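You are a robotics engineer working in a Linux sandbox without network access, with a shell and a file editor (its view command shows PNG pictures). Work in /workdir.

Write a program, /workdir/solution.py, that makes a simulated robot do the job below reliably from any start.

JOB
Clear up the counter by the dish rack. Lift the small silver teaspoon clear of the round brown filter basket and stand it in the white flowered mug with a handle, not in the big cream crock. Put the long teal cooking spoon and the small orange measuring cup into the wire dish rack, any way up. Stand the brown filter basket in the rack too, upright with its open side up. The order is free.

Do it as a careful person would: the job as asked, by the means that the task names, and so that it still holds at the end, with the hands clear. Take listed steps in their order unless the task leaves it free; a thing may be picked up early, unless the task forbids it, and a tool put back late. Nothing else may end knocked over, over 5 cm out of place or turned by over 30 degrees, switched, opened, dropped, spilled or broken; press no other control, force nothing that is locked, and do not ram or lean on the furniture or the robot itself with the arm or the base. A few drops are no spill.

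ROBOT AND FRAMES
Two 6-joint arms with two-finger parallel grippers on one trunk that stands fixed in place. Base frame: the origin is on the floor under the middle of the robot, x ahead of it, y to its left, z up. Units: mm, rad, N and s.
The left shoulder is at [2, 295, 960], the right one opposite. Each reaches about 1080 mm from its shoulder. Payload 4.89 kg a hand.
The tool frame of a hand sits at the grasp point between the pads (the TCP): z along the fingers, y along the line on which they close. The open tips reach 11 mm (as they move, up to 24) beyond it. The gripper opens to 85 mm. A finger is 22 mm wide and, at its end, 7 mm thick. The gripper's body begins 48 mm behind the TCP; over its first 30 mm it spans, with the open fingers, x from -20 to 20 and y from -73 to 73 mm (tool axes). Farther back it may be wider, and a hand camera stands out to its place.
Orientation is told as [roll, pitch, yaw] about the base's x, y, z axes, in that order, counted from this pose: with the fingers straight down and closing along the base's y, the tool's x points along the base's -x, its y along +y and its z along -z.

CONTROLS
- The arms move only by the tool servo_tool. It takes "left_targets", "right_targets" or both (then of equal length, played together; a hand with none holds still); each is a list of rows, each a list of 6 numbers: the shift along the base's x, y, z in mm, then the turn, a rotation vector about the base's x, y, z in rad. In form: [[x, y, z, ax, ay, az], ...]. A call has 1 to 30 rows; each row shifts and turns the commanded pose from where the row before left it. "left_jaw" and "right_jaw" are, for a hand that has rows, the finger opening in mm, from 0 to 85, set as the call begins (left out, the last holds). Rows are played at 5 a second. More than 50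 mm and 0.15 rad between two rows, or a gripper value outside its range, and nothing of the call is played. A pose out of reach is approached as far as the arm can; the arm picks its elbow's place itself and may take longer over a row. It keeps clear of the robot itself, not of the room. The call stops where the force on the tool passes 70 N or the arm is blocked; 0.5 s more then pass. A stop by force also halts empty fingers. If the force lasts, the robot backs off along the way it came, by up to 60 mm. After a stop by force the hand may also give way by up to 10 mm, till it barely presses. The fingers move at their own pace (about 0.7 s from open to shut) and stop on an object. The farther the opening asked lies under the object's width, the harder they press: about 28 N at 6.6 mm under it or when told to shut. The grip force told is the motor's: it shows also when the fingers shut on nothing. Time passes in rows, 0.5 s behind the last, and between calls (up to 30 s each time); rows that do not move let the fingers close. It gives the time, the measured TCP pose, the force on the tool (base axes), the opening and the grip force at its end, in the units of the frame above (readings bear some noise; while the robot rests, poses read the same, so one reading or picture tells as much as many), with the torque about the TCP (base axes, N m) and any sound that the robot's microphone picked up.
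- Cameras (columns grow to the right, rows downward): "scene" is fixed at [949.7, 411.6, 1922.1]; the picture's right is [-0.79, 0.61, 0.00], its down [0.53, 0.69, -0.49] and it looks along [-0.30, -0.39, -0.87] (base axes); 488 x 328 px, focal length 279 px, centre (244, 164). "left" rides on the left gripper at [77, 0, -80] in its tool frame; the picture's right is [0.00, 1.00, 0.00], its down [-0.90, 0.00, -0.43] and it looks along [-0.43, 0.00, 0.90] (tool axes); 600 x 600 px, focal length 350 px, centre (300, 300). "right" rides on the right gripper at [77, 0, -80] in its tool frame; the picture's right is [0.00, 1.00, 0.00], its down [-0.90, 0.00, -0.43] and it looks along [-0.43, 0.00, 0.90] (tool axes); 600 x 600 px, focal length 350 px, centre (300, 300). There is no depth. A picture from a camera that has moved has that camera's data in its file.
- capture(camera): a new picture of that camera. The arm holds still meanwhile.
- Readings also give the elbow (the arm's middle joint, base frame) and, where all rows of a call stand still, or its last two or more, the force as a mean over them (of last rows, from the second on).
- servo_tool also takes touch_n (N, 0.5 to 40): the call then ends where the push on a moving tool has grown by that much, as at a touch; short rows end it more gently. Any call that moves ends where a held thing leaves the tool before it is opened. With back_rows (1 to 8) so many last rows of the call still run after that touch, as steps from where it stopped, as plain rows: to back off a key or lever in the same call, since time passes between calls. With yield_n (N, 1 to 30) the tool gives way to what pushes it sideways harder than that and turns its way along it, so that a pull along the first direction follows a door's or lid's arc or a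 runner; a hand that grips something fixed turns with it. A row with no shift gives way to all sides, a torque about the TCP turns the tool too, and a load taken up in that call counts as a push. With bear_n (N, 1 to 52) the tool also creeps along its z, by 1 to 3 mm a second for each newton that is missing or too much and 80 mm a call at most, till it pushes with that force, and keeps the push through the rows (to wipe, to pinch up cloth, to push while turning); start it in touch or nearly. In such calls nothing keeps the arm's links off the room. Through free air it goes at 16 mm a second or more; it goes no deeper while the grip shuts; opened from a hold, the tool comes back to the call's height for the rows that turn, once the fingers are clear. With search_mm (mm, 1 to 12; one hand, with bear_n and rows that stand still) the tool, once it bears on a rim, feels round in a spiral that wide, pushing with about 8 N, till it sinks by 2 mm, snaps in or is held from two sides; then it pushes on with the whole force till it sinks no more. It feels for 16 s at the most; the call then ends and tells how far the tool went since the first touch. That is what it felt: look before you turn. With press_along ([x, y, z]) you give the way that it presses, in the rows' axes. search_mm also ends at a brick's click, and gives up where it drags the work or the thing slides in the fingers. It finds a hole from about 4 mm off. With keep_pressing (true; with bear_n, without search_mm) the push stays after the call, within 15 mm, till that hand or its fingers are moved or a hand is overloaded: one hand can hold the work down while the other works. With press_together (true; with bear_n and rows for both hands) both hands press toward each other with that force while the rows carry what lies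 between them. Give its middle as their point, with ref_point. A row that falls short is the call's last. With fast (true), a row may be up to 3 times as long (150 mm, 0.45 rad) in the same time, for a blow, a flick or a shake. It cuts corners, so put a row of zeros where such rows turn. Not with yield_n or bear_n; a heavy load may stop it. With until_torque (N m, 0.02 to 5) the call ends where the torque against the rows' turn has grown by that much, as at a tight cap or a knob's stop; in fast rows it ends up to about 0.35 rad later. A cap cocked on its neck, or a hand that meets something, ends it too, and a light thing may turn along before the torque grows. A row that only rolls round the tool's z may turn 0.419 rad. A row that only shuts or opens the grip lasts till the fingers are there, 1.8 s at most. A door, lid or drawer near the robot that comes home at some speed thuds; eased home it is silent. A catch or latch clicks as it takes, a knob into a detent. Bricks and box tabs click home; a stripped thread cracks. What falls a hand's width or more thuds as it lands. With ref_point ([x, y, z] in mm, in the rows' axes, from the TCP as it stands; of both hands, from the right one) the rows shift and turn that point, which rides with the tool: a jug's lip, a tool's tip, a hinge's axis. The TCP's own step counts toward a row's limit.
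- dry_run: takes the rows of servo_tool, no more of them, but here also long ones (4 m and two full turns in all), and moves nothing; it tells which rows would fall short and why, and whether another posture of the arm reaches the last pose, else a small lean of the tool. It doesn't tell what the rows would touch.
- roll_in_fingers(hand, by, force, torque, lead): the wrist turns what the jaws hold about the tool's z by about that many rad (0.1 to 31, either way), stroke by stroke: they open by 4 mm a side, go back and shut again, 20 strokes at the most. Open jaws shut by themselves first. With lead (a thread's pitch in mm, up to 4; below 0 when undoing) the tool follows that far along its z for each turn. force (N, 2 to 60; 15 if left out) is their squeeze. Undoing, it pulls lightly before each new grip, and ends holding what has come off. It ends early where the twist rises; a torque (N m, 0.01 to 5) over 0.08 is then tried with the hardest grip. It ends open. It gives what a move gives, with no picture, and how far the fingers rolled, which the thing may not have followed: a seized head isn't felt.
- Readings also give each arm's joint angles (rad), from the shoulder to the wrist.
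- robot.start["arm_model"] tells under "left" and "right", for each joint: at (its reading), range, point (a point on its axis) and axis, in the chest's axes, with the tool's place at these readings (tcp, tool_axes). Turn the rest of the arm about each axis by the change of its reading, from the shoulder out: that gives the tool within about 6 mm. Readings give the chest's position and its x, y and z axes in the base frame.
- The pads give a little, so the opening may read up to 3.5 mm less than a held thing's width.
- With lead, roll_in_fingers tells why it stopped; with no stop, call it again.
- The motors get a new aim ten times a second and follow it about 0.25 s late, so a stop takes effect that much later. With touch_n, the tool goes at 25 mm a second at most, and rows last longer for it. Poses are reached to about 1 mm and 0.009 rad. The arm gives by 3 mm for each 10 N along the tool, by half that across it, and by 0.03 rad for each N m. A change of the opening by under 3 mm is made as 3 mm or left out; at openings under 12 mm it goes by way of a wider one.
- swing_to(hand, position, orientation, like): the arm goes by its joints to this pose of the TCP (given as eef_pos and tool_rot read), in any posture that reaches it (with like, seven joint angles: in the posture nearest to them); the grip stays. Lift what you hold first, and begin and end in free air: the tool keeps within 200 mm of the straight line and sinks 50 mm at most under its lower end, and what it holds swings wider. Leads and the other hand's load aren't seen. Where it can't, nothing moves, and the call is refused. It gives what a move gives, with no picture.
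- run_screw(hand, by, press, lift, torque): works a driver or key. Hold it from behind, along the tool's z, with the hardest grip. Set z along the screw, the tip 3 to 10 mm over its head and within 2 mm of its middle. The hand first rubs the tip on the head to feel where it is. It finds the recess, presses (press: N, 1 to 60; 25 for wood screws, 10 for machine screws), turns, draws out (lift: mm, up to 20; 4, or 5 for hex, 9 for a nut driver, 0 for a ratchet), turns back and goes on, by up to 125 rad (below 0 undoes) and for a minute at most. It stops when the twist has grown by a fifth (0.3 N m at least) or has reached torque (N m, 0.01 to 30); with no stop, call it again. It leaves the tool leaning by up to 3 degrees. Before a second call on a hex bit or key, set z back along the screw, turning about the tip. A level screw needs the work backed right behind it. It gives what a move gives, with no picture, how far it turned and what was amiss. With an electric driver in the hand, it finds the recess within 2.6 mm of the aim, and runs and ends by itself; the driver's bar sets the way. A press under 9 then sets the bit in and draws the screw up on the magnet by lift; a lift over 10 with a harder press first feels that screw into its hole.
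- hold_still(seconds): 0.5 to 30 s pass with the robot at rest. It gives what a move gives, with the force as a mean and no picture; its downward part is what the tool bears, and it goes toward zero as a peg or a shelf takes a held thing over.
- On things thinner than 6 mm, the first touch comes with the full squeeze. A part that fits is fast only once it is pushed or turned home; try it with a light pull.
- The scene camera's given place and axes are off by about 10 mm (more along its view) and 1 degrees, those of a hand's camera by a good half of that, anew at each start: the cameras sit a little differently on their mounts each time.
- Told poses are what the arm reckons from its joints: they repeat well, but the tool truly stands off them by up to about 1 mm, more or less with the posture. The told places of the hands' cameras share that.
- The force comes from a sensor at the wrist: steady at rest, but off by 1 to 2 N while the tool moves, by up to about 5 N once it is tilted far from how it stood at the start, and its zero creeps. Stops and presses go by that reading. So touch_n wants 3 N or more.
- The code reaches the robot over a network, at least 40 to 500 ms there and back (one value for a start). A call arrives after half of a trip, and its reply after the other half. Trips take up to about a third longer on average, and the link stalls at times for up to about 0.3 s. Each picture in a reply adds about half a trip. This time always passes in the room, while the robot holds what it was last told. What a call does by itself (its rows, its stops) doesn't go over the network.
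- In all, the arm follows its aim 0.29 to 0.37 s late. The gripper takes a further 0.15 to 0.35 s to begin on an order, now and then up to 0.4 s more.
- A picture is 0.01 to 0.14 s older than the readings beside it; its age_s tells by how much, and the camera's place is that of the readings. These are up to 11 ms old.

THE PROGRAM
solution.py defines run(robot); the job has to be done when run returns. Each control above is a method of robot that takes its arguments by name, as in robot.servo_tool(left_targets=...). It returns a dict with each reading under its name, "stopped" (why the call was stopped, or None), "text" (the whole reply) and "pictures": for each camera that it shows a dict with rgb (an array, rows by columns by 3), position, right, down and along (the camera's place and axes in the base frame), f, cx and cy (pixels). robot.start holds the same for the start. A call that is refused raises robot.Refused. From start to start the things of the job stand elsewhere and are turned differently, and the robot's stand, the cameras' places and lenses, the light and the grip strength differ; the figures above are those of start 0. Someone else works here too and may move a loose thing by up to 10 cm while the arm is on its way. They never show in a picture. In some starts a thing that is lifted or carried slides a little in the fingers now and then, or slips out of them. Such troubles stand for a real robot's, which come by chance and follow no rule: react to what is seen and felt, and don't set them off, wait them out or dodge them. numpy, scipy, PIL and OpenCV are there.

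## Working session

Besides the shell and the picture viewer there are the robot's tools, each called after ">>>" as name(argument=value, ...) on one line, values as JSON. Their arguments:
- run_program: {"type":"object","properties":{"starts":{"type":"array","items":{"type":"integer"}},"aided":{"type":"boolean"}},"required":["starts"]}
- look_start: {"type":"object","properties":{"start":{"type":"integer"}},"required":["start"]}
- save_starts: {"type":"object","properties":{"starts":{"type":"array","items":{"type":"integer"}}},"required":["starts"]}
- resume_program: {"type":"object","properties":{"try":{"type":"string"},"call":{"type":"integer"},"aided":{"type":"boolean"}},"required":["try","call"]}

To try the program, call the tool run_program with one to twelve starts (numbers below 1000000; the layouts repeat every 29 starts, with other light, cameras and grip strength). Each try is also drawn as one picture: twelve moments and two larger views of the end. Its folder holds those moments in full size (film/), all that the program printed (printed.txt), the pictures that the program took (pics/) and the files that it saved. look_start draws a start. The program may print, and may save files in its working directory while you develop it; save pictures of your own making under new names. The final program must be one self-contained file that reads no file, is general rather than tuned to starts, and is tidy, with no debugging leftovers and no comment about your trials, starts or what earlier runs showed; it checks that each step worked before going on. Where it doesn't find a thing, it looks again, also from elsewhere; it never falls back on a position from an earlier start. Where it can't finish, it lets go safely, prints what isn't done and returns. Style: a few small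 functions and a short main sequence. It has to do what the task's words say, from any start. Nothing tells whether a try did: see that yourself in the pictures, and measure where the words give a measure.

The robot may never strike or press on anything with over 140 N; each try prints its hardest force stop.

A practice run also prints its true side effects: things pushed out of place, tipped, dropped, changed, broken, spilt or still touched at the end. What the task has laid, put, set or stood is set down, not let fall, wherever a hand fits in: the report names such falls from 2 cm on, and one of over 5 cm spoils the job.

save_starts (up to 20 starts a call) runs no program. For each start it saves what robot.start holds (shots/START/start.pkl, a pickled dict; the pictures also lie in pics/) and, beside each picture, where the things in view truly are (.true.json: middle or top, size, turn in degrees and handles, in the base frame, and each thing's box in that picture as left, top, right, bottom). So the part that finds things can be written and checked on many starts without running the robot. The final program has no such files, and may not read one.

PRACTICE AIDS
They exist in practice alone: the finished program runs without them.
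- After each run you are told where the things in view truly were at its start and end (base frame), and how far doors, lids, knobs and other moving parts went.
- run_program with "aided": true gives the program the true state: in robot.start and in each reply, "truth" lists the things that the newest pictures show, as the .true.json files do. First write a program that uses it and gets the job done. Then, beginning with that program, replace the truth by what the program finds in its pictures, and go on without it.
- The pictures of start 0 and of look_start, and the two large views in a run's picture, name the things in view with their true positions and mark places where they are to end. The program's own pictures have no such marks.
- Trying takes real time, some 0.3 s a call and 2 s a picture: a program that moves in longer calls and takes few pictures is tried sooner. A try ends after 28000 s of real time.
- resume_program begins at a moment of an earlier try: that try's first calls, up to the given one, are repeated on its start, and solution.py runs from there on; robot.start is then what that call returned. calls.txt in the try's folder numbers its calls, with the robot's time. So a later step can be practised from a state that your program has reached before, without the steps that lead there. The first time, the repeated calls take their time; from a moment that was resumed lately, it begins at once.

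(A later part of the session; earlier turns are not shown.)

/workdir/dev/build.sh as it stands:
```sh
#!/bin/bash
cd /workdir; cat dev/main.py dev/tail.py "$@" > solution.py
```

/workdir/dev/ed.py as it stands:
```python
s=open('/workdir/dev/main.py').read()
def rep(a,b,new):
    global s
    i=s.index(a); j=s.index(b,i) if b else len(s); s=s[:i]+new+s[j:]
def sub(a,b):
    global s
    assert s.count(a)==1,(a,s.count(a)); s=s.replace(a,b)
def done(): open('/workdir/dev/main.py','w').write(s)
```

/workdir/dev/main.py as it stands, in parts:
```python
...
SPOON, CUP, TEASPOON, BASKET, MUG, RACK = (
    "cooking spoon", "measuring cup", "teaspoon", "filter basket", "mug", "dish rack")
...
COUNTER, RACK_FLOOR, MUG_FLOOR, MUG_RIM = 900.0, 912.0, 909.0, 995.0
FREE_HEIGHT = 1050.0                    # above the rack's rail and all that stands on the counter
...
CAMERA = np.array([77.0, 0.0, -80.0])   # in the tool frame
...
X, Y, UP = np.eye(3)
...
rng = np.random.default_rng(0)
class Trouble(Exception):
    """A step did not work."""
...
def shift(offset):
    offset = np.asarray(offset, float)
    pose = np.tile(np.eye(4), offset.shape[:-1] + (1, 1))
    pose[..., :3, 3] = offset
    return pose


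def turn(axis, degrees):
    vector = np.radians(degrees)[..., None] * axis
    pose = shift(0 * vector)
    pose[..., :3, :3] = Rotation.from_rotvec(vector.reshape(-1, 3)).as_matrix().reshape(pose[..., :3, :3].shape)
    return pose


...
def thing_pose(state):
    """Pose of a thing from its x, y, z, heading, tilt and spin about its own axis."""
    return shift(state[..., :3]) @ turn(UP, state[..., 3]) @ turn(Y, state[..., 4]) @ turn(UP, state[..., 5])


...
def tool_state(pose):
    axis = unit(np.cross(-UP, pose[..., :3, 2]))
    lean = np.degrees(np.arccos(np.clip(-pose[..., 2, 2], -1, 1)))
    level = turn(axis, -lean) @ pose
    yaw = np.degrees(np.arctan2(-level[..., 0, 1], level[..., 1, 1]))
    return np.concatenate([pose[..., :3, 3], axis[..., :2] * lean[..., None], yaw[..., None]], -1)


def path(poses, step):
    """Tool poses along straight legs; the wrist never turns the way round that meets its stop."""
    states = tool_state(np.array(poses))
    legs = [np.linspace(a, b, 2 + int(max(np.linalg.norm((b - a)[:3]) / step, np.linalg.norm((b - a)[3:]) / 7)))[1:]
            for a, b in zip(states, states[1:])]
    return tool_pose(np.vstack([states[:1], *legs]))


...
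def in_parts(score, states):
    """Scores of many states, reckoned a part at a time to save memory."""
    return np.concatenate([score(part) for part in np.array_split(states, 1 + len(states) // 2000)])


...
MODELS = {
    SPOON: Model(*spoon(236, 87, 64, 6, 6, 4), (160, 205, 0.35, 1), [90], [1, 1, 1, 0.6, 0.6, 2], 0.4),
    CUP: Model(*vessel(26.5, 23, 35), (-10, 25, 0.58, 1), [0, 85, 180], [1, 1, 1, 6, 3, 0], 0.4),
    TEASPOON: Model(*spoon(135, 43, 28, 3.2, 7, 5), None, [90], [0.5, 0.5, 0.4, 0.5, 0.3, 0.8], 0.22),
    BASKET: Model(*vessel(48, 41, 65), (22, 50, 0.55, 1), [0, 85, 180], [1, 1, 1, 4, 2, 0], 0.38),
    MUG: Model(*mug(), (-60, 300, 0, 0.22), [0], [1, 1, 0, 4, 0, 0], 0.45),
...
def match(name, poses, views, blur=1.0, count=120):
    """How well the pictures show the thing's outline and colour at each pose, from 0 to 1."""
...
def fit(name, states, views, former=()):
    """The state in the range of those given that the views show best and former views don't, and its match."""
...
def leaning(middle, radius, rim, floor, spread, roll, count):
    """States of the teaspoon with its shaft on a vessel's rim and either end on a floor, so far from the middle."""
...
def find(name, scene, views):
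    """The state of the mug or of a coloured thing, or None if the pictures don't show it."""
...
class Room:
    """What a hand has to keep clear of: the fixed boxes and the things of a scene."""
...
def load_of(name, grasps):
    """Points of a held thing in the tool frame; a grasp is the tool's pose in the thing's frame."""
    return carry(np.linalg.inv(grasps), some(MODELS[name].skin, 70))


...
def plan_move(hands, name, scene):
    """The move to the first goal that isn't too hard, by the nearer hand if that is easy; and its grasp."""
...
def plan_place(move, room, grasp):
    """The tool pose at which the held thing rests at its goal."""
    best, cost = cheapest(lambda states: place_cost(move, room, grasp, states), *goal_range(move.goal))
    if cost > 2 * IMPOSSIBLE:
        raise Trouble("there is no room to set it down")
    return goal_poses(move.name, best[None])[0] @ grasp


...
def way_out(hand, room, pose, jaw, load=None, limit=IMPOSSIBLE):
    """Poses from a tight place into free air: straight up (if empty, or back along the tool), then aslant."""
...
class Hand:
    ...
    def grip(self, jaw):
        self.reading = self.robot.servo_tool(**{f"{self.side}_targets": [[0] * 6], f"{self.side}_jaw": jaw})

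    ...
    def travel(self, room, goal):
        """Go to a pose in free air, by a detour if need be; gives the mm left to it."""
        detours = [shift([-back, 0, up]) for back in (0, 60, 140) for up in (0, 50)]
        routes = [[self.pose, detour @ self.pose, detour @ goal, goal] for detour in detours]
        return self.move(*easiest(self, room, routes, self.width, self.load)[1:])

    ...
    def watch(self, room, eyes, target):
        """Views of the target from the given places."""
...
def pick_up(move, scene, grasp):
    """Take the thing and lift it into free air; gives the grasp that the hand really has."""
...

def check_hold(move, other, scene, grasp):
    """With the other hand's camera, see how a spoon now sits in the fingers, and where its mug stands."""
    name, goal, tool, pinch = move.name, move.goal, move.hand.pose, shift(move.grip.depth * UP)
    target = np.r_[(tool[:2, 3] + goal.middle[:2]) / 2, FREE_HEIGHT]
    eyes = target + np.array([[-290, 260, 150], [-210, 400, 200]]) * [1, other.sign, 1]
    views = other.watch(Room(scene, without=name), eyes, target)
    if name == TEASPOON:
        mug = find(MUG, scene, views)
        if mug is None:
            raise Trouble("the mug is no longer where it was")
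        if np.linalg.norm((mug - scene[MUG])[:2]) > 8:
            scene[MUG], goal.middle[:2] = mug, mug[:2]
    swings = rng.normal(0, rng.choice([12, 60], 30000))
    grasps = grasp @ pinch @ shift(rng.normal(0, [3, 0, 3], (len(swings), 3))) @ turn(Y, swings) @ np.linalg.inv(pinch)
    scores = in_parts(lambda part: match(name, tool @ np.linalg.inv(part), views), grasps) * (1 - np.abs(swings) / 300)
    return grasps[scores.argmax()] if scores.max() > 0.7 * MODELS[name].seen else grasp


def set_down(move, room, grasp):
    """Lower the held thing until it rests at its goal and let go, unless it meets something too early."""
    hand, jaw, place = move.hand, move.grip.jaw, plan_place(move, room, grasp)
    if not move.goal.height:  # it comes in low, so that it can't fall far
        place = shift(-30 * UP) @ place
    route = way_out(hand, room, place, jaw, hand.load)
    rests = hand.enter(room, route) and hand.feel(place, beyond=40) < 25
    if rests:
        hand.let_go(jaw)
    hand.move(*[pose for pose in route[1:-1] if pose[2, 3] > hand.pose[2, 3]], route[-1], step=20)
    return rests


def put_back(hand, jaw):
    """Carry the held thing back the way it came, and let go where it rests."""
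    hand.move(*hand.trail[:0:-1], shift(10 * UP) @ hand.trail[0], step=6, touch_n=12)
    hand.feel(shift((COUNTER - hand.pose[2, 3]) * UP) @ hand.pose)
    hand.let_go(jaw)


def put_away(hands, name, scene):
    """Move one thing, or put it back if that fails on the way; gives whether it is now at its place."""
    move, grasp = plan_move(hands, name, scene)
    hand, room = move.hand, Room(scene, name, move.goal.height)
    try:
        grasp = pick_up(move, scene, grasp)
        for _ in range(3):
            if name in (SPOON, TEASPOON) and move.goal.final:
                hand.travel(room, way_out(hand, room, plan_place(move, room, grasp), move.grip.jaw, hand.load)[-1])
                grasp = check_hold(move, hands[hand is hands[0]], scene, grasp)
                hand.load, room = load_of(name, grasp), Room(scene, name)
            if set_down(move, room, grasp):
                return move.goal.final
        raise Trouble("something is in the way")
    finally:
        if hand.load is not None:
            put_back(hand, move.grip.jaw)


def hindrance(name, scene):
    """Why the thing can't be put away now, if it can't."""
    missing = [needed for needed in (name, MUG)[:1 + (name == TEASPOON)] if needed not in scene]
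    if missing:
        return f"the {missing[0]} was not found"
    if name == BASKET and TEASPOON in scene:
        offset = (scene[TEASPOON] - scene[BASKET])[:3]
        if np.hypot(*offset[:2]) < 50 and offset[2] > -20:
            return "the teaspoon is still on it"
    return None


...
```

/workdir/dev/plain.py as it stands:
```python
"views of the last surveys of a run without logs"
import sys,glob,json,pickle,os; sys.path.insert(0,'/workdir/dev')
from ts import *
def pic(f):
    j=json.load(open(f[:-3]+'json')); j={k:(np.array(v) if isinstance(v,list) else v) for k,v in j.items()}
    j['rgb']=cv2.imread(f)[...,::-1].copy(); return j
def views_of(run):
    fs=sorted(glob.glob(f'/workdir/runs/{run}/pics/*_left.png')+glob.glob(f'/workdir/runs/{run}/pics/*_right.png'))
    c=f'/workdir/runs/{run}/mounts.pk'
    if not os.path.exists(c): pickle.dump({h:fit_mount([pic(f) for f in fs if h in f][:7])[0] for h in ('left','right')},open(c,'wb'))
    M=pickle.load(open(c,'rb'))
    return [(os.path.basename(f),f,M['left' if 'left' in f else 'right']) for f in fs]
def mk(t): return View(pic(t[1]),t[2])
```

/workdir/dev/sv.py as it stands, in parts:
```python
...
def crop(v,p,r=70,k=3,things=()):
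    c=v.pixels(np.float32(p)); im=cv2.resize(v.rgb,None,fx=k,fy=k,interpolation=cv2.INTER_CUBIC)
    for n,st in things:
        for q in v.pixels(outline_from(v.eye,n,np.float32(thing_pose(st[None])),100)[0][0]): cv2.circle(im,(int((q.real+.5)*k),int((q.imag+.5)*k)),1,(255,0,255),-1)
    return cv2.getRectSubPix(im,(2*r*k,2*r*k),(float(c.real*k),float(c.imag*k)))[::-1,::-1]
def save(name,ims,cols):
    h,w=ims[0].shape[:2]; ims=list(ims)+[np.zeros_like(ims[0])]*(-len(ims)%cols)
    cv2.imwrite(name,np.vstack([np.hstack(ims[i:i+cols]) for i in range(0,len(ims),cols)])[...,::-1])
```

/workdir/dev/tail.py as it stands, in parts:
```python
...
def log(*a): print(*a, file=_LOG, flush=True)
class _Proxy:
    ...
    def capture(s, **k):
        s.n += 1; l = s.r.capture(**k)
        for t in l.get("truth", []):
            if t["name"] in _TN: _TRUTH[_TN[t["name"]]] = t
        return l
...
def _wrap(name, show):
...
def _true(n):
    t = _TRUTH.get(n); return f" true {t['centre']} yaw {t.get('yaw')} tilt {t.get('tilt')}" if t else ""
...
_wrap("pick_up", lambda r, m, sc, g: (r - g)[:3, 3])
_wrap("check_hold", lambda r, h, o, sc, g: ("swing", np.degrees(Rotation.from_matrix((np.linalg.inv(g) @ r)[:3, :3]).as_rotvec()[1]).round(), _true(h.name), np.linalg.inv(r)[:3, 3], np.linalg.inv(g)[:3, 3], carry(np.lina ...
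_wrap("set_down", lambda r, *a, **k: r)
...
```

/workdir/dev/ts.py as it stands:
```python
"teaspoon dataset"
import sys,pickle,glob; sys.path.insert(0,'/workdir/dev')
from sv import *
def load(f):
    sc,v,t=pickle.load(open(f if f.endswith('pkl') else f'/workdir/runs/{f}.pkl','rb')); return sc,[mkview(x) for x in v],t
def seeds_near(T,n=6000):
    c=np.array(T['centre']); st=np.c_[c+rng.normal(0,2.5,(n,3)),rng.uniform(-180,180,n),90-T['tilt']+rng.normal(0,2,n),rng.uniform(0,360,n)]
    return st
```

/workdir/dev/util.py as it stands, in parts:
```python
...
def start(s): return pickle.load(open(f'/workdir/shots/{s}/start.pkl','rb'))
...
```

View /tmp/a.png

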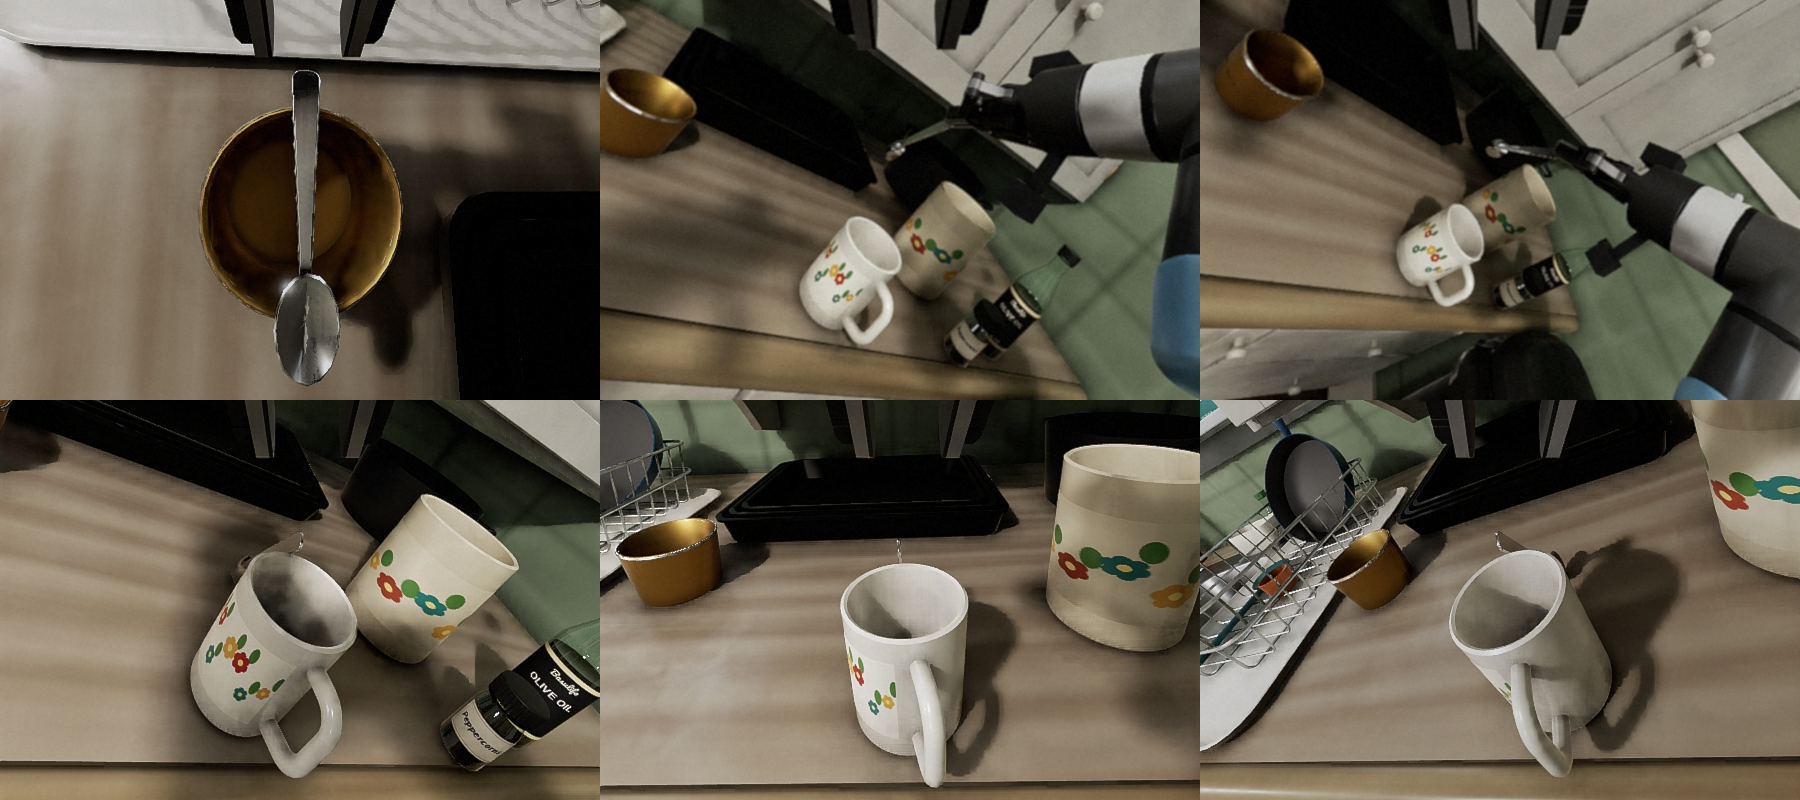

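```bash
cd /workdir && cat > solution.py <<'E'
import pickle
def run(robot):
    r = robot.start
    print(r["clock"], r["right_eef_pos"], r["right_tool_rot"], r["right_width"], r["right_gripper_force"])
    out = [r, robot.capture(camera="left"), robot.capture(camera="right")]
    for o in out: print([t for t in o.get("truth", []) if t["name"] == "teaspoon"])
    pickle.dump(out, open("state.pkl", "wb"))
E
```

```text
(no output)
```

>>> resume_program(try="047_start289", call=144, aided=true)

```text
start 289: the program ran to its end; ended at 480 s after 2 calls; force stops 0; side effects: teaspoon is still touched; picture: runs/048_start289/film.png
truly, at the start (base frame, mm): teaspoon middle [810.0, -141.0, 969.0], turned 180.0 degrees; mug middle [633.0, -407.0, 948.0], turned -169.0 degrees; cooking spoon middle [645.0, 97.0, 911.0], turned -177.0 degrees; dish rack top [855.0, 135.0, 911.0], turned 180.0 degrees; coffee filter basket middle [810.0, -140.0, 933.0], turned 180.0 degrees; quarter cup measure middle [710.0, -293.0, 918.0], turned 119.0 degrees
truly, at the end (base frame, mm): teaspoon middle [724.0, -407.0, 1107.0], turned 180.0 degrees; mug middle [633.0, -407.0, 948.0], turned -169.0 degrees; cooking spoon middle [842.0, 200.0, 919.0], turned -83.0 degrees; dish rack top [855.0, 135.0, 911.0], turned 180.0 degrees; coffee filter basket middle [810.0, -140.0, 933.0], turned 180.0 degrees; quarter cup measure middle [864.0, 123.0, 930.0], turned -176.0 degrees; floral utensil crock middle [750.0, -600.0, 975.0], turned -120.0 degrees; peppercorns jar middle [615.0, -620.0, 943.0], turned -150.0 degrees; glass cupboard left door middle [838.0, -326.0, 1459.0], turned to 0.0 degrees (shut 0.0, open 95.0); olive oil bottle middle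 [640.0, -710.0, 1005.0], turned -150.0 degrees
truly, parts that move: glass cupboard left door turns from 0 (shut) to 95 (open) degrees: 0 at the start, 0 to 0 on the way, 0 at the end; towel drawer slides from 0 (shut) to 402 (open) mm: -0 at the start, -0 to -0 on the way, -0 at the end
478.8 [673.0, -401.5, 1172.5] [-0.063, -1.014, 0.012] 2.4 30.1
[{'name': 'teaspoon', 'centre': [724.0, -407.0, 1107.0], 'size': [28.0, 135.0, 8.0], 'yaw': 180.0, 'tilt': 88, 'foot_top_z': [1045.0, 1169.0]}]
[{'name': 'teaspoon', 'centre': [724.0, -407.0, 1107.0], 'size': [28.0, 135.0, 8.0], 'yaw': 180.0, 'tilt': 88, 'foot_top_z': [1045.0, 1169.0]}]
[{'name': 'teaspoon', 'centre': [724.0, -407.0, 1107.0], 'size': [28.0, 135.0, 8.0], 'yaw': 180.0, 'tilt': 88, 'foot_top_z': [1045.0, 1169.0]}]
```

```bash
cd /workdir && cp dev/main.py solution.py; cat > dev/hold.py <<'E'
import glob,re
for f in sorted(glob.glob("runs/*/log.txt")):
    L=[l for l in open(f) if not l.startswith("       m ")]+[""]
    for i,l in enumerate(L):
        if l.startswith("plan_grasp") and "teaspoon" in l and not L[i+1].startswith("plan_grasp"):
            seg=[]
            for m in L[i+1:]:
                if m.startswith("survey") or m.startswith("saved far"): break
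                seg.append(m)
            k=[j for j,m in enumerate(seg) if "_jaw': 0}" in m]
            if not k: continue
            h=re.search(r"\d+ ([lr]) ",seg[k[0]]).group(1); W=[]
            for m in seg[k[0]:]:
                g=re.match(r"  \d+ "+h+r" .* w ([\d.]+) ",m)
                if g:
                    if "_jaw': 0}" not in m and "_jaw'" in m: break
                    W.append(g.group(1))
            c=[re.search(r"float64\(([-\d.]+)",m).group(1) for m in seg if m.startswith("check_hold (")]
            print(f[5:17],W[0],min(W,key=float),c,sep=" ")
E
python dev/hold.py | awk '{d=$2-$3; n++; if (d>1.5 || $4 !~ /\[.-?[0-9]\.0.\]/) print} END{print n}' | tail -50; ls runs/*/overmug*.pkl | wc -l
```

```text
014_start106 14.4 14.4 []
014_start107 14.1 14.1 []
019_start104 14.4 14.4 []
019_start104 14.4 0.0 []
019_start104 14.4 0.0 []
019_start104 0.0 0.0 []
019_start104 13.7 0.0 []
020_start107 28.1 28.1 []
023_start123 14.5 14.5 ['13.0']
026_start213 14.3 2.0 ['17.0']
037_start300 14.5 14.5 []
037_start301 14.3 14.3 []
037_start301 27.6 27.6 []
037_start301 14.3 0.0 ['0.0']
037_start302 14.3 14.3 []
037_start302 14.3 0.0 ['-2.0']
037_start303 14.5 14.5 []
037_start304 14.4 14.4 []
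037_start304 27.3 0.0 []
037_start304 0.0 0.0 []
037_start304 0.0 0.0 []
037_start305 14.3 14.3 []
037_start305 28.0 28.0 []
037_start305 0.0 0.0 []
037_start305 0.0 0.0 []
037_start306 14.4 14.4 []
037_start306 26.8 26.8 []
037_start306 0.0 0.0 []
037_start306 0.0 0.0 []
037_start306 0.0 0.0 []
037_start307 14.3 14.3 []
040_start300 14.5 14.5 []
040_start301 14.3 14.3 []
040_start302 14.3 14.3 []
040_start303 14.5 14.5 []
040_start303 13.1 0.0 []
040_start304 14.4 0.0 []
040_start304 14.4 0.0 []
040_start304 14.4 14.1 ['-18.0']
040_start305 14.3 14.3 []
040_start305 0.0 0.0 []
040_start305 13.2 0.0 []
040_start306 14.4 14.4 []
040_start308 14.3 14.3 []
040_start308 14.3 14.3 []
041_start271 0.0 0.0 []
041_start271 26.8 8.0 ['0.0']
043_start277 14.5 14.5 ['16.0']
043_start280 14.3 2.0 ['2.0']
119
104
```

```bash
cd /workdir && cat > /tmp/t.py <<'E'
import sys; sys.path.insert(0,'/workdir/dev')
from plain import *
import main
from main import *
np.set_printoptions(precision=2,suppress=True,linewidth=200)
V={t[0][:3]:t for t in views_of('047_start289')}
views=[mk(V['175']),mk(V['177'])]
p=pic(V['167'][1]); 
ax=np.c_[p['right'],p['down'],p['along']]
a=np.arctan2(0.43,0.90); C=np.c_[[0,1,0],[-np.cos(a),0,-np.sin(a)],[-np.sin(a),0,np.cos(a)]]
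T=np.eye(4); T[:3,:3]=ax@C.T; T[:3,3]=p['position']-T[:3,:3]@CAMERA
print('near pose',tool_state(T))
pose=thing_pose(np.array([810,-141,969,90,90,180.]))
G=T.copy(); G[:3,3]=(pose@shift([0,0,63]))[:3,3]-12*T[:3,2]
grasp=np.linalg.inv(pose)@G
tool=shift([673.0,-401.5,1172.5]); tool[:3,:3]=Rotation.from_euler('xyz',[-0.063,-1.014,0.012]).as_matrix(); tool=tool@turn(Y,180.)
print('expected',(tool@np.linalg.inv(grasp))[:3])
pinch=shift(12*UP)
for roll in (0,90,-90):
    swings=rng.normal(0,rng.choice([12,60],30000))
    gs=turn(UP,float(roll))@grasp@pinch@shift(rng.normal(0,[3,0,3],(len(swings),3)))@turn(Y,swings)@np.linalg.inv(pinch)
    sc=in_parts(lambda part:match(TEASPOON,tool@np.linalg.inv(part),views),gs)*(1-np.abs(swings)/300)
    i=sc.argmax(); print(roll,sc[i].round(3),swings[i].round(),(tool@np.linalg.inv(gs[i]))[:3,3],(tool@np.linalg.inv(gs[i]))[:3,2])
pickle.dump((tool,grasp),open('/tmp/289.pk','wb'))
E
python /tmp/t.py
```

```text
near pose [ 802.5   -64.35 1024.01  -13.8    -7.25   89.45]
expected [[  -0.95    0.08    0.31  663.57]
 [  -0.08   -1.      0.01 -402.95]
 [   0.31   -0.01    0.95 1106.31]]
0 0.109 54.0 [ 712.78 -404.91 1108.78] [-0.58  0.05  0.81]
90 0.159 52.0 [ 718.96 -405.07 1111.55] [-0.55  0.04  0.83]
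-90 0.175 54.0 [ 722.48 -405.31 1108.96] [-0.58  0.05  0.81]
```

```bash
cd /workdir && cat > dev/hold2.py <<'E'
import sys; sys.path.insert(0,'/workdir/dev')
from plain import *
import main
from main import *
np.set_printoptions(precision=0,suppress=True,linewidth=200)
def cases():
    V={t[0][:3]:t for t in views_of('047_start289')}
    tool,grasp=pickle.load(open('/tmp/289.pk','rb'))
    yield '289',tool,grasp,12,[mk(V['175']),mk(V['177'])],np.array([724,-407,1107.])
    for f in sorted(glob.glob('/workdir/runs/*/overmug*.pkl')):
        try: sc,v,t=load(f)
        except Exception as e: continue
        if sc.get('name')==TEASPOON and TEASPOON in t and len(sc['grip'])==5:
            yield f[14:26],sc['hand'],sc['grasp'],sc['grip'][2],v,np.array(t[TEASPOON]['centre'])
if __name__=='__main__':
  for n,tool,grasp,depth,views,true in cases():
    pinch=shift(depth*UP); out=[]
    for roll in (0,90,-90):
        swings=rng.normal(0,rng.choice([12,60],15000))
        gs=turn(UP,float(roll))@grasp@pinch@shift(rng.normal(0,[3,0,3],(len(swings),3)))@turn(Y,swings)@np.linalg.inv(pinch)
        sc=in_parts(lambda part:match(TEASPOON,tool@np.linalg.inv(part),views),gs)*(1-np.abs(swings)/300)
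        e=np.linalg.norm((tool@np.linalg.inv(gs))[:,:3,3]-true,axis=1)
        i=sc.argmax(); out.append(f"{sc[i]:.2f} sw{swings[i]:4.0f} e{e[i]:3.0f} wrong{sc[e>22].max():.2f}")
    print(n,*out,sep=" | ")
E
python dev/hold2.py
```

```text
289 | 0.10 sw  52 e 11 wrong0.07 | 0.16 sw  51 e  7 wrong0.06 | 0.15 sw  56 e  4 wrong0.03
019_start104 | 0.08 sw  -1 e251 wrong0.08 | 0.00 sw  15 e241 wrong0.00 | 0.00 sw 134 e327 wrong0.00
019_start104 | 0.23 sw  -1 e  5 wrong0.04 | 0.28 sw   3 e  6 wrong0.05 | 0.21 sw   5 e  4 wrong0.07
020_start107 | 0.32 sw   0 e  3 wrong0.10 | 0.22 sw  -1 e  6 wrong0.05 | 0.18 sw  -1 e  4 wrong0.06
021_start110 | 0.29 sw  -3 e  5 wrong0.12 | 0.14 sw  -1 e  5 wrong0.03 | 0.16 sw  -1 e  3 wrong0.02
021_start111 | 0.23 sw  -0 e  2 wrong0.07 | 0.13 sw  -2 e 11 wrong0.03 | 0.22 sw  -0 e  2 wrong0.01
021_start112 | 0.28 sw  -1 e  6 wrong0.05 | 0.16 sw  -1 e  7 wrong0.01 | 0.21 sw   1 e  7 wrong0.02
021_start113 | 0.29 sw   0 e  1 wrong0.06 | 0.12 sw   3 e  3 wrong0.01 | 0.12 sw   2 e  8 wrong0.02
021_start114 | 0.16 sw  -0 e  3 wrong0.06 | 0.08 sw   3 e 14 wrong0.05 | 0.08 sw   1 e  7 wrong0.03
021_start115 | 0.22 sw  -1 e  5 wrong0.06 | 0.11 sw   6 e 12 wrong0.02 | 0.13 sw   1 e  5 wrong0.01
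023_start117 | 0.25 sw   4 e  3 wrong0.08 | 0.23 sw   5 e 11 wrong0.07 | 0.27 sw   4 e  4 wrong0.06
023_start123 | 0.40 sw  13 e  3 wrong0.05 | 0.25 sw  15 e  7 wrong0.01 | 0.24 sw  15 e  5 wrong0.01
026_start203 | 0.28 sw   0 e  4 wrong0.05 | 0.20 sw  -3 e  3 wrong0.01 | 0.27 sw   1 e  6 wrong0.01
026_start209 | 0.30 sw   0 e  3 wrong0.03 | 0.18 sw   3 e  9 wrong0.02 | 0.24 sw  -1 e  3 wrong0.03
026_start210 | 0.29 sw   2 e  3 wrong0.07 | 0.20 sw   6 e 12 wrong0.03 | 0.27 sw   3 e  4 wrong0.03
026_start211 | 0.30 sw  -0 e  0 wrong0.07 | 0.18 sw   0 e  3 wrong0.03 | 0.19 sw   1 e  4 wrong0.03
026_start212 | 0.16 sw  -2 e  9 wrong0.12 | 0.15 sw   3 e  9 wrong0.02 | 0.15 sw   2 e  9 wrong0.03
026_start213 | 0.16 sw  17 e  7 wrong0.07 | 0.06 sw  17 e  7 wrong0.01 | 0.15 sw  21 e  3 wrong0.01
026_start214 | 0.28 sw  -2 e  3 wrong0.06 | 0.09 sw   2 e  4 wrong0.03 | 0.11 sw  -1 e  4 wrong0.03
026_start215 | 0.37 sw   1 e  1 wrong0.07 | 0.22 sw  -0 e  6 wrong0.02 | 0.32 sw   0 e  1 wrong0.03
027_start216 | 0.35 sw  -1 e  2 wrong0.07 | 0.22 sw  -5 e  3 wrong0.01 | 0.32 sw  -0 e  3 wrong0.03
027_start217 | 0.27 sw  -1 e  3 wrong0.05 | 0.12 sw   7 e 13 wrong0.02 | 0.15 sw   1 e  4 wrong0.01
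027_start218 | 0.27 sw  -2 e  3 wrong0.11 | 0.14 sw  -1 e  4 wrong0.01 | 0.18 sw  -1 e  3 wrong0.01
027_start219 | 0.25 sw  -0 e  4 wrong0.07 | 0.14 sw  -0 e  6 wrong0.06 | 0.19 sw  -0 e 10 wrong0.05
027_start220 | 0.19 sw  -2 e  4 wrong0.04 | 0.07 sw   3 e  5 wrong0.01 | 0.11 sw  -3 e  4 wrong0.02
027_start221 | 0.34 sw  -1 e  6 wrong0.05 | 0.21 sw   2 e 10 wrong0.03 | 0.29 sw  -0 e  6 wrong0.03
027_start222 | 0.32 sw  -2 e  5 wrong0.07 | 0.18 sw  -6 e  1 wrong0.06 | 0.28 sw  -1 e  4 wrong0.08
027_start223 | 0.23 sw  -0 e  1 wrong0.02 | 0.09 sw -10 e  4 wrong0.04 | 0.12 sw  -4 e  2 wrong0.03
035_start241 | 0.28 sw  -1 e  3 wrong0.10 | 0.19 sw   0 e  4 wrong0.02 | 0.16 sw  -0 e  7 wrong0.02
035_start242 | 0.27 sw  -1 e  3 wrong0.07 | 0.16 sw   1 e  8 wrong0.02 | 0.18 sw  -0 e  3 wrong0.01
035_start244 | 0.38 sw   1 e  4 wrong0.06 | 0.20 sw   2 e  7 wrong0.02 | 0.26 sw   0 e  5 wrong0.01
035_start245 | 0.34 sw   0 e  5 wrong0.06 | 0.23 sw  -3 e  4 wrong0.01 | 0.29 sw   1 e  7 wrong0.01
035_start248 | 0.30 sw  -0 e  3 wrong0.07 | 0.13 sw   5 e  2 wrong0.00 | 0.17 sw   3 e  8 wrong0.01
035_start254 | 0.14 sw  -2 e  7 wrong0.04 | 0.03 sw   9 e  7 wrong0.01 | 0.09 sw  -1 e  7 wrong0.02
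035_start258 | 0.28 sw   1 e  4 wrong0.04 | 0.15 sw   2 e  5 wrong0.01 | 0.18 sw  -1 e  5 wrong0.01
035_start259 | 0.15 sw  -3 e  2 wrong0.09 | 0.10 sw   1 e  7 wrong0.03 | 0.13 sw  -1 e  7 wrong0.03
037_start301 | 0.11 sw   6 e  5 wrong0.04 | 0.03 sw  -2 e 11 wrong0.02 | 0.05 sw -12 e 13 wrong0.01
037_start301 | 0.21 sw   3 e  6 wrong0.07 | 0.14 sw  -1 e  2 wrong0.03 | 0.14 sw   1 e  4 wrong0.02
037_start302 | 0.26 sw  -1 e  5 wrong0.07 | 0.13 sw   9 e 14 wrong0.05 | 0.14 sw   7 e 12 wrong0.06
037_start302 | 0.30 sw  -0 e  2 wrong0.09 | 0.07 sw   5 e 14 wrong0.05 | 0.06 sw   2 e  9 wrong0.05
037_start304 | 0.23 sw   2 e  2 wrong0.09 | 0.25 sw   2 e  3 wrong0.01 | 0.20 sw   5 e  3 wrong0.02
037_start307 | 0.21 sw   4 e  1 wrong0.08 | 0.10 sw   4 e  3 wrong0.04 | 0.09 sw   1 e  3 wrong0.04
040_start300 | 0.27 sw  -1 e  4 wrong0.05 | 0.15 sw  -2 e  4 wrong0.02 | 0.12 sw  -1 e  3 wrong0.01
040_start301 | 0.26 sw  -1 e  4 wrong0.04 | 0.09 sw  -6 e  5 wrong0.02 | 0.15 sw  -2 e  3 wrong0.01
040_start302 | 0.34 sw   0 e  3 wrong0.08 | 0.21 sw  -2 e  4 wrong0.05 | 0.33 sw   1 e  3 wrong0.03
040_start304 | 0.28 sw -17 e  4 wrong0.08 | 0.12 sw -20 e 14 wrong0.09 | 0.13 sw -20 e 14 wrong0.08
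040_start308 | 0.21 sw  -2 e  4 wrong0.05 | 0.11 sw   6 e  6 wrong0.01 | 0.18 sw   1 e  3 wrong0.02
041_start271 | 0.14 sw   4 e  5 wrong0.02 | 0.19 sw   5 e  4 wrong0.04 | 0.21 sw   6 e  3 wrong0.03
043_start277 | 0.14 sw  14 e  2 wrong0.05 | 0.07 sw  17 e  3 wrong0.00 | 0.08 sw  18 e  6 wrong0.00
043_start279 | 0.30 sw  -1 e  6 wrong0.09 | 0.24 sw  -0 e  9 wrong0.04 | 0.28 sw  -0 e  6 wrong0.04
043_start280 | 0.30 sw   2 e  2 wrong0.07 | 0.23 sw   1 e  4 wrong0.02 | 0.32 sw   4 e  1 wrong0.03
```

```bash
cd /workdir && cat > /tmp/e.py <<'E'
exec(open('/workdir/dev/ed.py').read())
rep("def check_hold(", "def set_down(", '''def check_hold(move, other, scene, grasp):
    """With the other hand's camera, see where the mug stands and how a spoon sits in the fingers (None: unseen)."""
    (hand, name, grip, goal), count = move, 40000
    target = np.r_[(hand.pose[:2, 3] + goal.middle[:2]) / 2, FREE_HEIGHT]
    eyes = target + np.array([[-290, 260, 150], [-210, 400, 200]]) * [1, other.sign, 1] + rng.uniform(-15, 15, (2, 3))
    views = other.watch(Room(scene, without=name), eyes, target)
    if name == TEASPOON:
        mug = find(MUG, scene, views)
        if mug is None:
            raise Trouble("the mug is no longer where it was")
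        if np.linalg.norm((mug - scene[MUG])[:2]) > 8:
            scene[MUG], goal.middle[:2] = mug, mug[:2]
    rolls = rng.choice([0.0, 90, -90], count) * (hand.width < grip.widths[0])  # a flat part can flip onto its faces
    swings, pinch = rng.normal(0, rng.choice([12, 60], count)), shift(grip.depth * UP)
    slides = shift(rng.normal(0, [3, 0, 3], (count, 3)))
    grasps = turn(UP, rolls) @ grasp @ pinch @ slides @ turn(Y, swings) @ np.linalg.inv(pinch)
    poses = hand.pose @ np.linalg.inv(grasps)
    scores = in_parts(lambda part: match(name, part, views), poses) * (1 - np.abs(swings) / 300)
    return grasps[scores.argmax()] if scores.max() > 0.45 * MODELS[name].seen else None


def hover(move, other, scene, grasp):
    """Hold a spoon over its place until it is seen to sit in the fingers as reckoned; gives that grasp."""
    hand, name = move.hand, move.name
    for _ in range(5):
        room = Room(scene, name)
        hand.travel(room, way_out(hand, room, plan_place(move, room, grasp), move.grip.jaw, hand.load)[-1])
        seen = check_hold(move, other, scene, grasp)
        if seen is not None:
            moved = np.linalg.norm((np.linalg.inv(seen) - np.linalg.inv(grasp))[:3, 3])
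            grasp, hand.load = seen, load_of(name, seen)
            if moved < 15:
                return grasp
    raise Trouble("it is not seen to sit still in the fingers")


''')
rep("def put_away(", "def hindrance(", '''def put_away(hands, name, scene):
    """Move one thing, or put it back if that fails on the way; gives whether it is now at its place."""
    move, grasp = plan_move(hands, name, scene)
    hand = move.hand
    try:
        grasp = pick_up(move, scene, grasp)
        for _ in range(3):
            if name in (SPOON, TEASPOON) and move.goal.final:
                grasp = hover(move, hands[hand is hands[0]], scene, grasp)
            if set_down(move, Room(scene, name, move.goal.height), grasp):
                return move.goal.final
        raise Trouble("something is in the way")
    finally:
        if hand.load is not None:
            put_back(hand, move.grip.jaw)


''')
done()
E
python /tmp/e.py && cat > /tmp/t.py <<'E'
import sys; sys.path.insert(0,'/workdir/dev')
from plain import *
import main
from main import *
np.set_printoptions(precision=1,suppress=True,linewidth=200)
V={t[0][:3]:t for t in views_of('047_start289')}
g=lambda s:[mk(V[k]) for k in s.split()]
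former=g('036 039 041 045 048 050')
sc={RACK:np.array([894,133,900,0,0,0.])}
for far,near in (('187 189 191 194 197 199','203 205 207'),('187 189 191 194 197 199 211 213 215 218 220 222','225 227 230'),('305 307 309 312 314 316','320 322 324'),('349 351 353 357 359 361','364 366 368')):
    views=g(far); nv=g(near)
    sc[MUG]=find(MUG,sc,views)
    st=leaning(sc[MUG],42,MUG_RIM,COUNTER+3,(45,130),60,200000)
    print(len(st),'far',*fit(TEASPOON,st,views,former),'| near',*fit(TEASPOON,st,nv),'| both',*fit(TEASPOON,st,views+nv,former))
E
python /tmp/t.py
```

```text
69699 far [ 675.6 -391.5  955.2  -69.1  145.8   16.5] 0.096110927144065 | near [ 736.4 -439.6  952.1  -61.9  134.6  149.4] 0.17890676898320798 | both [ 727.6 -431.   951.    -6.7  139.    17.8] 0.09245067821110615
69520 far [ 683.9 -381.9  963.   -56.   156.1  121.1] 0.14025472838036984 | near [ 664.9 -475.1  964.4   98.1   47.3   36.1] 0.1456061243820107 | both [ 726.6 -431.   951.    -6.8  139.3   20. ] 0.13220416587077685
69374 far [ 626.1 -382.8  960.6   56.3   33.5  222.2] 0.09612808988205306 | near [ 677.  -328.9  957.7  -90.8   51.   140.2] 0.13112398256231328 | both [ 685.8 -384.5  958.1  -86.6  139.3  -28.3] 0.10184879010097857
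69571 far [ 674.1 -390.4  966.9  -73.4  144.    12.8] 0.11926036144366857 | near [ 680.1 -328.2  956.2  -94.9   50.2  143.5] 0.1397769737301113 | both [ 736.5 -404.   952.5  -16.2  135.4  -17.7] 0.10483907649918224
```

```bash
cd /workdir && python - <<'E'
import glob
from PIL import Image
fs=sorted(glob.glob("runs/047_start288/pics/*_right.png"))[-3:]
im=Image.new("RGB",(1800,400))
for i,f in enumerate(fs): im.paste(Image.open(f).crop((0,0,600,400)).rotate(180),(600*i,0))
im.resize((1350,300)).save("/tmp/a.png")
E
python - <<'E'
s=open('/workdir/dev/tail.py').read()
a=s.index('_wrap("check_hold"'); b=s.index('\n',a)
s=s[:a]+'''_wrap("check_hold", lambda r, h, o, sc, g: "unseen" if r is None else ("moved", np.linalg.norm((np.linalg.inv(r) - np.linalg.inv(g))[:3, 3]).round(), "w", h.hand.width, (h.hand.pose @ np.linalg.inv(r))[:3, 3], _true(h.name)))
_wrap("hover", lambda r, *a: "")'''+s[b:]
open('/workdir/dev/tail.py','w').write(s)
E
cat > dev/belief.py <<'E'

# ---- dev only: a wrong belief about the hold
JOB=(TEASPOON,)
_pu=pick_up
def pick_up(move,scene,grasp):
    g=_pu(move,scene,grasp)
    r=np.random.default_rng(int(move.hand.robot.start["pictures"]["left"]["rgb"].sum()))
    sw=r.choice([0.,25,-25,40,-40]); pinch=shift(move.grip.depth*UP); log("BELIEF",sw)
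    g=g@pinch@turn(Y,sw)@np.linalg.inv(pinch); move.hand.load=load_of(move.name,g)
    return g
E
dev/build.sh dev/belief.py
```

```text
(no output)
```

View /tmp/a.png

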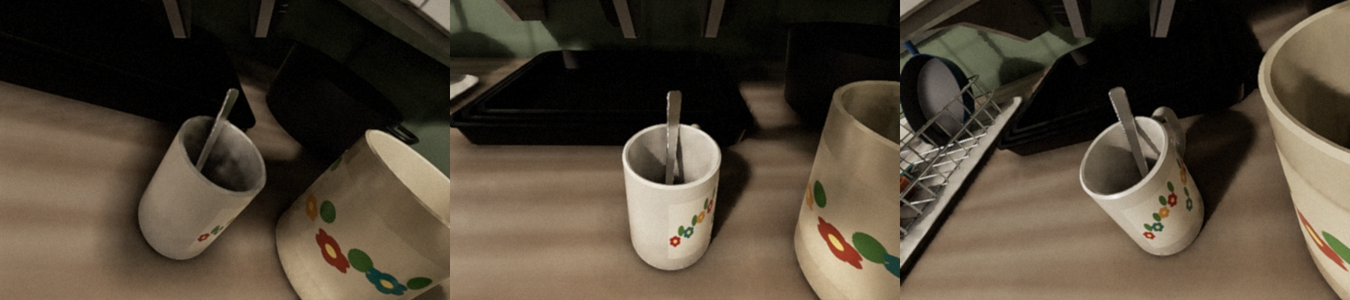

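>>> run_program(starts=[289,290,280,213,304,288], aided=true)

```text
start 289: the program ran to its end; ended at 242 s after 86 calls; force stops 0; side effects: none; picture: runs/049_start289/film.png
truly, at the start (base frame, mm): teaspoon middle [810.0, -141.0, 969.0], turned 180.0 degrees; mug middle [633.0, -407.0, 948.0], turned -169.0 degrees; cooking spoon middle [645.0, 97.0, 911.0], turned -177.0 degrees; dish rack top [855.0, 135.0, 911.0], turned 180.0 degrees; coffee filter basket middle [810.0, -140.0, 933.0], turned 180.0 degrees; quarter cup measure middle [710.0, -293.0, 918.0], turned 119.0 degrees
truly, at the end (base frame, mm): teaspoon middle [665.0, -403.0, 964.0], turned 91.0 degrees; mug middle [633.0, -407.0, 948.0], turned -169.0 degrees; cooking spoon middle [645.0, 97.0, 911.0], turned -177.0 degrees; dish rack top [855.0, 135.0, 911.0], turned 180.0 degrees; coffee filter basket middle [810.0, -140.0, 933.0], turned 180.0 degrees; quarter cup measure middle [710.0, -293.0, 918.0], turned 119.0 degrees; glass cupboard left door middle [838.0, -326.0, 1459.0], turned to 0.0 degrees (shut 0.0, open 95.0); peppercorns jar middle [615.0, -620.0, 943.0], turned -150.0 degrees
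truly, parts that move: glass cupboard left door turns from 0 (shut) to 95 (open) degrees: 0 at the start, 0 to 0 on the way, 0 at the end
done

start 290: the program ran to its end; ended at 232 s after 86 calls; force stops 0; side effects: none; picture: runs/049_start290/film.png
truly, at the start (base frame, mm): teaspoon middle [860.0, -141.0, 969.0], turned 180.0 degrees; mug middle [795.0, -367.0, 948.0], turned 134.0 degrees; cooking spoon middle [695.0, 97.0, 911.0], turned -177.0 degrees; dish rack top [905.0, 135.0, 911.0], turned 180.0 degrees; coffee filter basket middle [860.0, -140.0, 933.0], turned 180.0 degrees; quarter cup measure middle [659.0, -188.0, 918.0], turned 90.0 degrees
truly, at the end (base frame, mm): teaspoon middle [822.0, -374.0, 964.0], turned 113.0 degrees; mug middle [795.0, -367.0, 948.0], turned 135.0 degrees; cooking spoon middle [695.0, 97.0, 911.0], turned -177.0 degrees; dish rack top [905.0, 135.0, 911.0], turned 180.0 degrees; coffee filter basket middle [860.0, -140.0, 933.0], turned 180.0 degrees; quarter cup measure middle [659.0, -188.0, 918.0], turned 90.0 degrees
truly, parts that move: glass cupboard left door turns from 0 (shut) to 95 (open) degrees: 0 at the start, 0 to 0 on the way, 0 at the end
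done

start 280: the program ran to its end; ended at 1376 s after 397 calls; force stops 0; side effects: none; picture: runs/049_start280/film.png
truly, at the start (base frame, mm): teaspoon middle [910.0, -142.0, 969.0], turned 180.0 degrees; mug middle [821.0, -362.0, 948.0], turned 139.0 degrees; cooking spoon middle [745.0, 97.0, 911.0], turned -177.0 degrees; dish rack top [955.0, 135.0, 911.0], turned 180.0 degrees; coffee filter basket middle [910.0, -140.0, 933.0], turned 180.0 degrees; quarter cup measure middle [698.0, -309.0, 918.0], turned -28.0 degrees
truly, at the end (base frame, mm): teaspoon middle [746.0, -168.0, 904.0], turned -149.0 degrees; mug middle [821.0, -362.0, 948.0], turned 139.0 degrees; cooking spoon middle [745.0, 97.0, 911.0], turned -177.0 degrees; dish rack top [955.0, 135.0, 911.0], turned 180.0 degrees; coffee filter basket middle [910.0, -138.0, 933.0], turned 169.0 degrees; quarter cup measure middle [698.0, -309.0, 918.0], turned -28.0 degrees
truly, parts that move: glass cupboard left door turns from 0 (shut) to 95 (open) degrees: 0 at the start, 0 to 0 on the way, 0 at the end
teaspoon: there is no room to set it down
teaspoon: there is no room to set it down
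teaspoon: there is no room to set it down
teaspoon: there is no room to set it down
teaspoon: there is no room to set it down
teaspoon: there is no room to set it down
teaspoon: the fingers did not get hold of it
teaspoon: it slipped out of the fingers
teaspoon: the fingers did not get hold of it
teaspoon: it is no longer where it was
teaspoon: there is no room to set it down
teaspoon: there is no room to set it down
not done: teaspoon

start 213: the program ran to its end; ended at 217 s after 81 calls; force stops 0; side effects: none; picture: runs/049_start213/film.png
truly, at the start (base frame, mm): teaspoon middle [860.0, -141.0, 969.0], turned 180.0 degrees; mug middle [766.0, -444.0, 948.0], turned 22.0 degrees; cooking spoon middle [695.0, 97.0, 911.0], turned -177.0 degrees; dish rack top [905.0, 135.0, 911.0], turned 180.0 degrees; coffee filter basket middle [860.0, -140.0, 933.0], turned 180.0 degrees; quarter cup measure middle [664.0, -284.0, 918.0], turned 153.0 degrees
truly, at the end (base frame, mm): teaspoon middle [761.0, -452.0, 964.0], turned 97.0 degrees; mug middle [766.0, -444.0, 948.0], turned 22.0 degrees; cooking spoon middle [695.0, 97.0, 911.0], turned -177.0 degrees; dish rack top [905.0, 135.0, 911.0], turned 180.0 degrees; coffee filter basket middle [860.0, -140.0, 933.0], turned 180.0 degrees; quarter cup measure middle [664.0, -284.0, 918.0], turned 153.0 degrees
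truly, parts that move: glass cupboard left door turns from 0 (shut) to 95 (open) degrees: 0 at the start, 0 to 0 on the way, 0 at the end; glass cupboard right door turns from 0 (shut) to 95 (open) degrees: 0 at the start, 0 to 0 on the way, 0 at the end
done

start 304: the program ran to its end; ended at 218 s after 86 calls; force stops 0; side effects: none; picture: runs/049_start304/film.png
truly, at the start (base frame, mm): teaspoon middle [860.0, -92.0, 969.0], turned 180.0 degrees; mug middle [724.0, -396.0, 948.0], turned -172.0 degrees; cooking spoon middle [695.0, 147.0, 911.0], turned -177.0 degrees; dish rack top [905.0, 185.0, 911.0], turned 180.0 degrees; coffee filter basket middle [860.0, -90.0, 933.0], turned 180.0 degrees; quarter cup measure middle [714.0, -154.0, 918.0], turned 5.0 degrees
truly, at the end (base frame, mm): teaspoon middle [761.0, -394.0, 969.0], turned 179.0 degrees; mug middle [724.0, -396.0, 948.0], turned -172.0 degrees; cooking spoon middle [695.0, 147.0, 911.0], turned -177.0 degrees; dish rack top [905.0, 185.0, 911.0], turned 180.0 degrees; coffee filter basket middle [860.0, -90.0, 933.0], turned 180.0 degrees; quarter cup measure middle [714.0, -154.0, 918.0], turned 5.0 degrees; peppercorns jar middle [665.0, -570.0, 943.0], turned -150.0 degrees
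truly, parts that move: glass cupboard left door turns from 0 (shut) to 95 (open) degrees: 0 at the start, 0 to 0 on the way, 0 at the end; glass cupboard right door turns from 0 (shut) to 95 (open) degrees: 0 at the start, 0 to 0 on the way, 0 at the end
done

start 288: the program ran to its end; ended at 1208 s after 390 calls; force stops 0; side effects: none; picture: runs/049_start288/film.png
truly, at the start (base frame, mm): teaspoon middle [810.0, -141.0, 969.0], turned 180.0 degrees; mug middle [803.0, -441.0, 948.0], turned -23.0 degrees; cooking spoon middle [645.0, 97.0, 911.0], turned -177.0 degrees; dish rack top [855.0, 135.0, 911.0], turned 180.0 degrees; coffee filter basket middle [810.0, -140.0, 933.0], turned 180.0 degrees; quarter cup measure middle [620.0, -180.0, 918.0], turned 116.0 degrees
truly, at the end (base frame, mm): teaspoon middle [812.0, -125.0, 946.0], turned 175.0 degrees; mug middle [803.0, -441.0, 948.0], turned -23.0 degrees; cooking spoon middle [645.0, 97.0, 911.0], turned -177.0 degrees; dish rack top [855.0, 135.0, 911.0], turned 180.0 degrees; coffee filter basket middle [811.0, -141.0, 933.0], turned 177.0 degrees; quarter cup measure middle [620.0, -180.0, 918.0], turned 116.0 degrees; glass cupboard left door middle [838.0, -326.0, 1459.0], turned to 0.0 degrees (shut 0.0, open 95.0); peppercorns jar middle [615.0, -620.0, 943.0], turned -150.0 degrees
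truly, parts that move: glass cupboard left door turns from 0 (shut) to 95 (open) degrees: 0 at the start, 0 to 0 on the way, 0 at the end; glass cupboard right door turns from 0 (shut) to 95 (open) degrees: 0 at the start, 0 to 0 on the way, 0 at the end
teaspoon: there is no room to set it down
teaspoon: there is no room to set it down
teaspoon: there is no room to set it down
teaspoon: there is no room to set it down
teaspoon: there is no room to set it down
teaspoon: there is no room to set it down
teaspoon: there is no room to set it down
teaspoon: there is no room to set it down
teaspoon: there is no room to set it down
teaspoon: there is no room to set it down
teaspoon: there is no room to set it down
teaspoon: there is no room to set it down
not done: teaspoon
```

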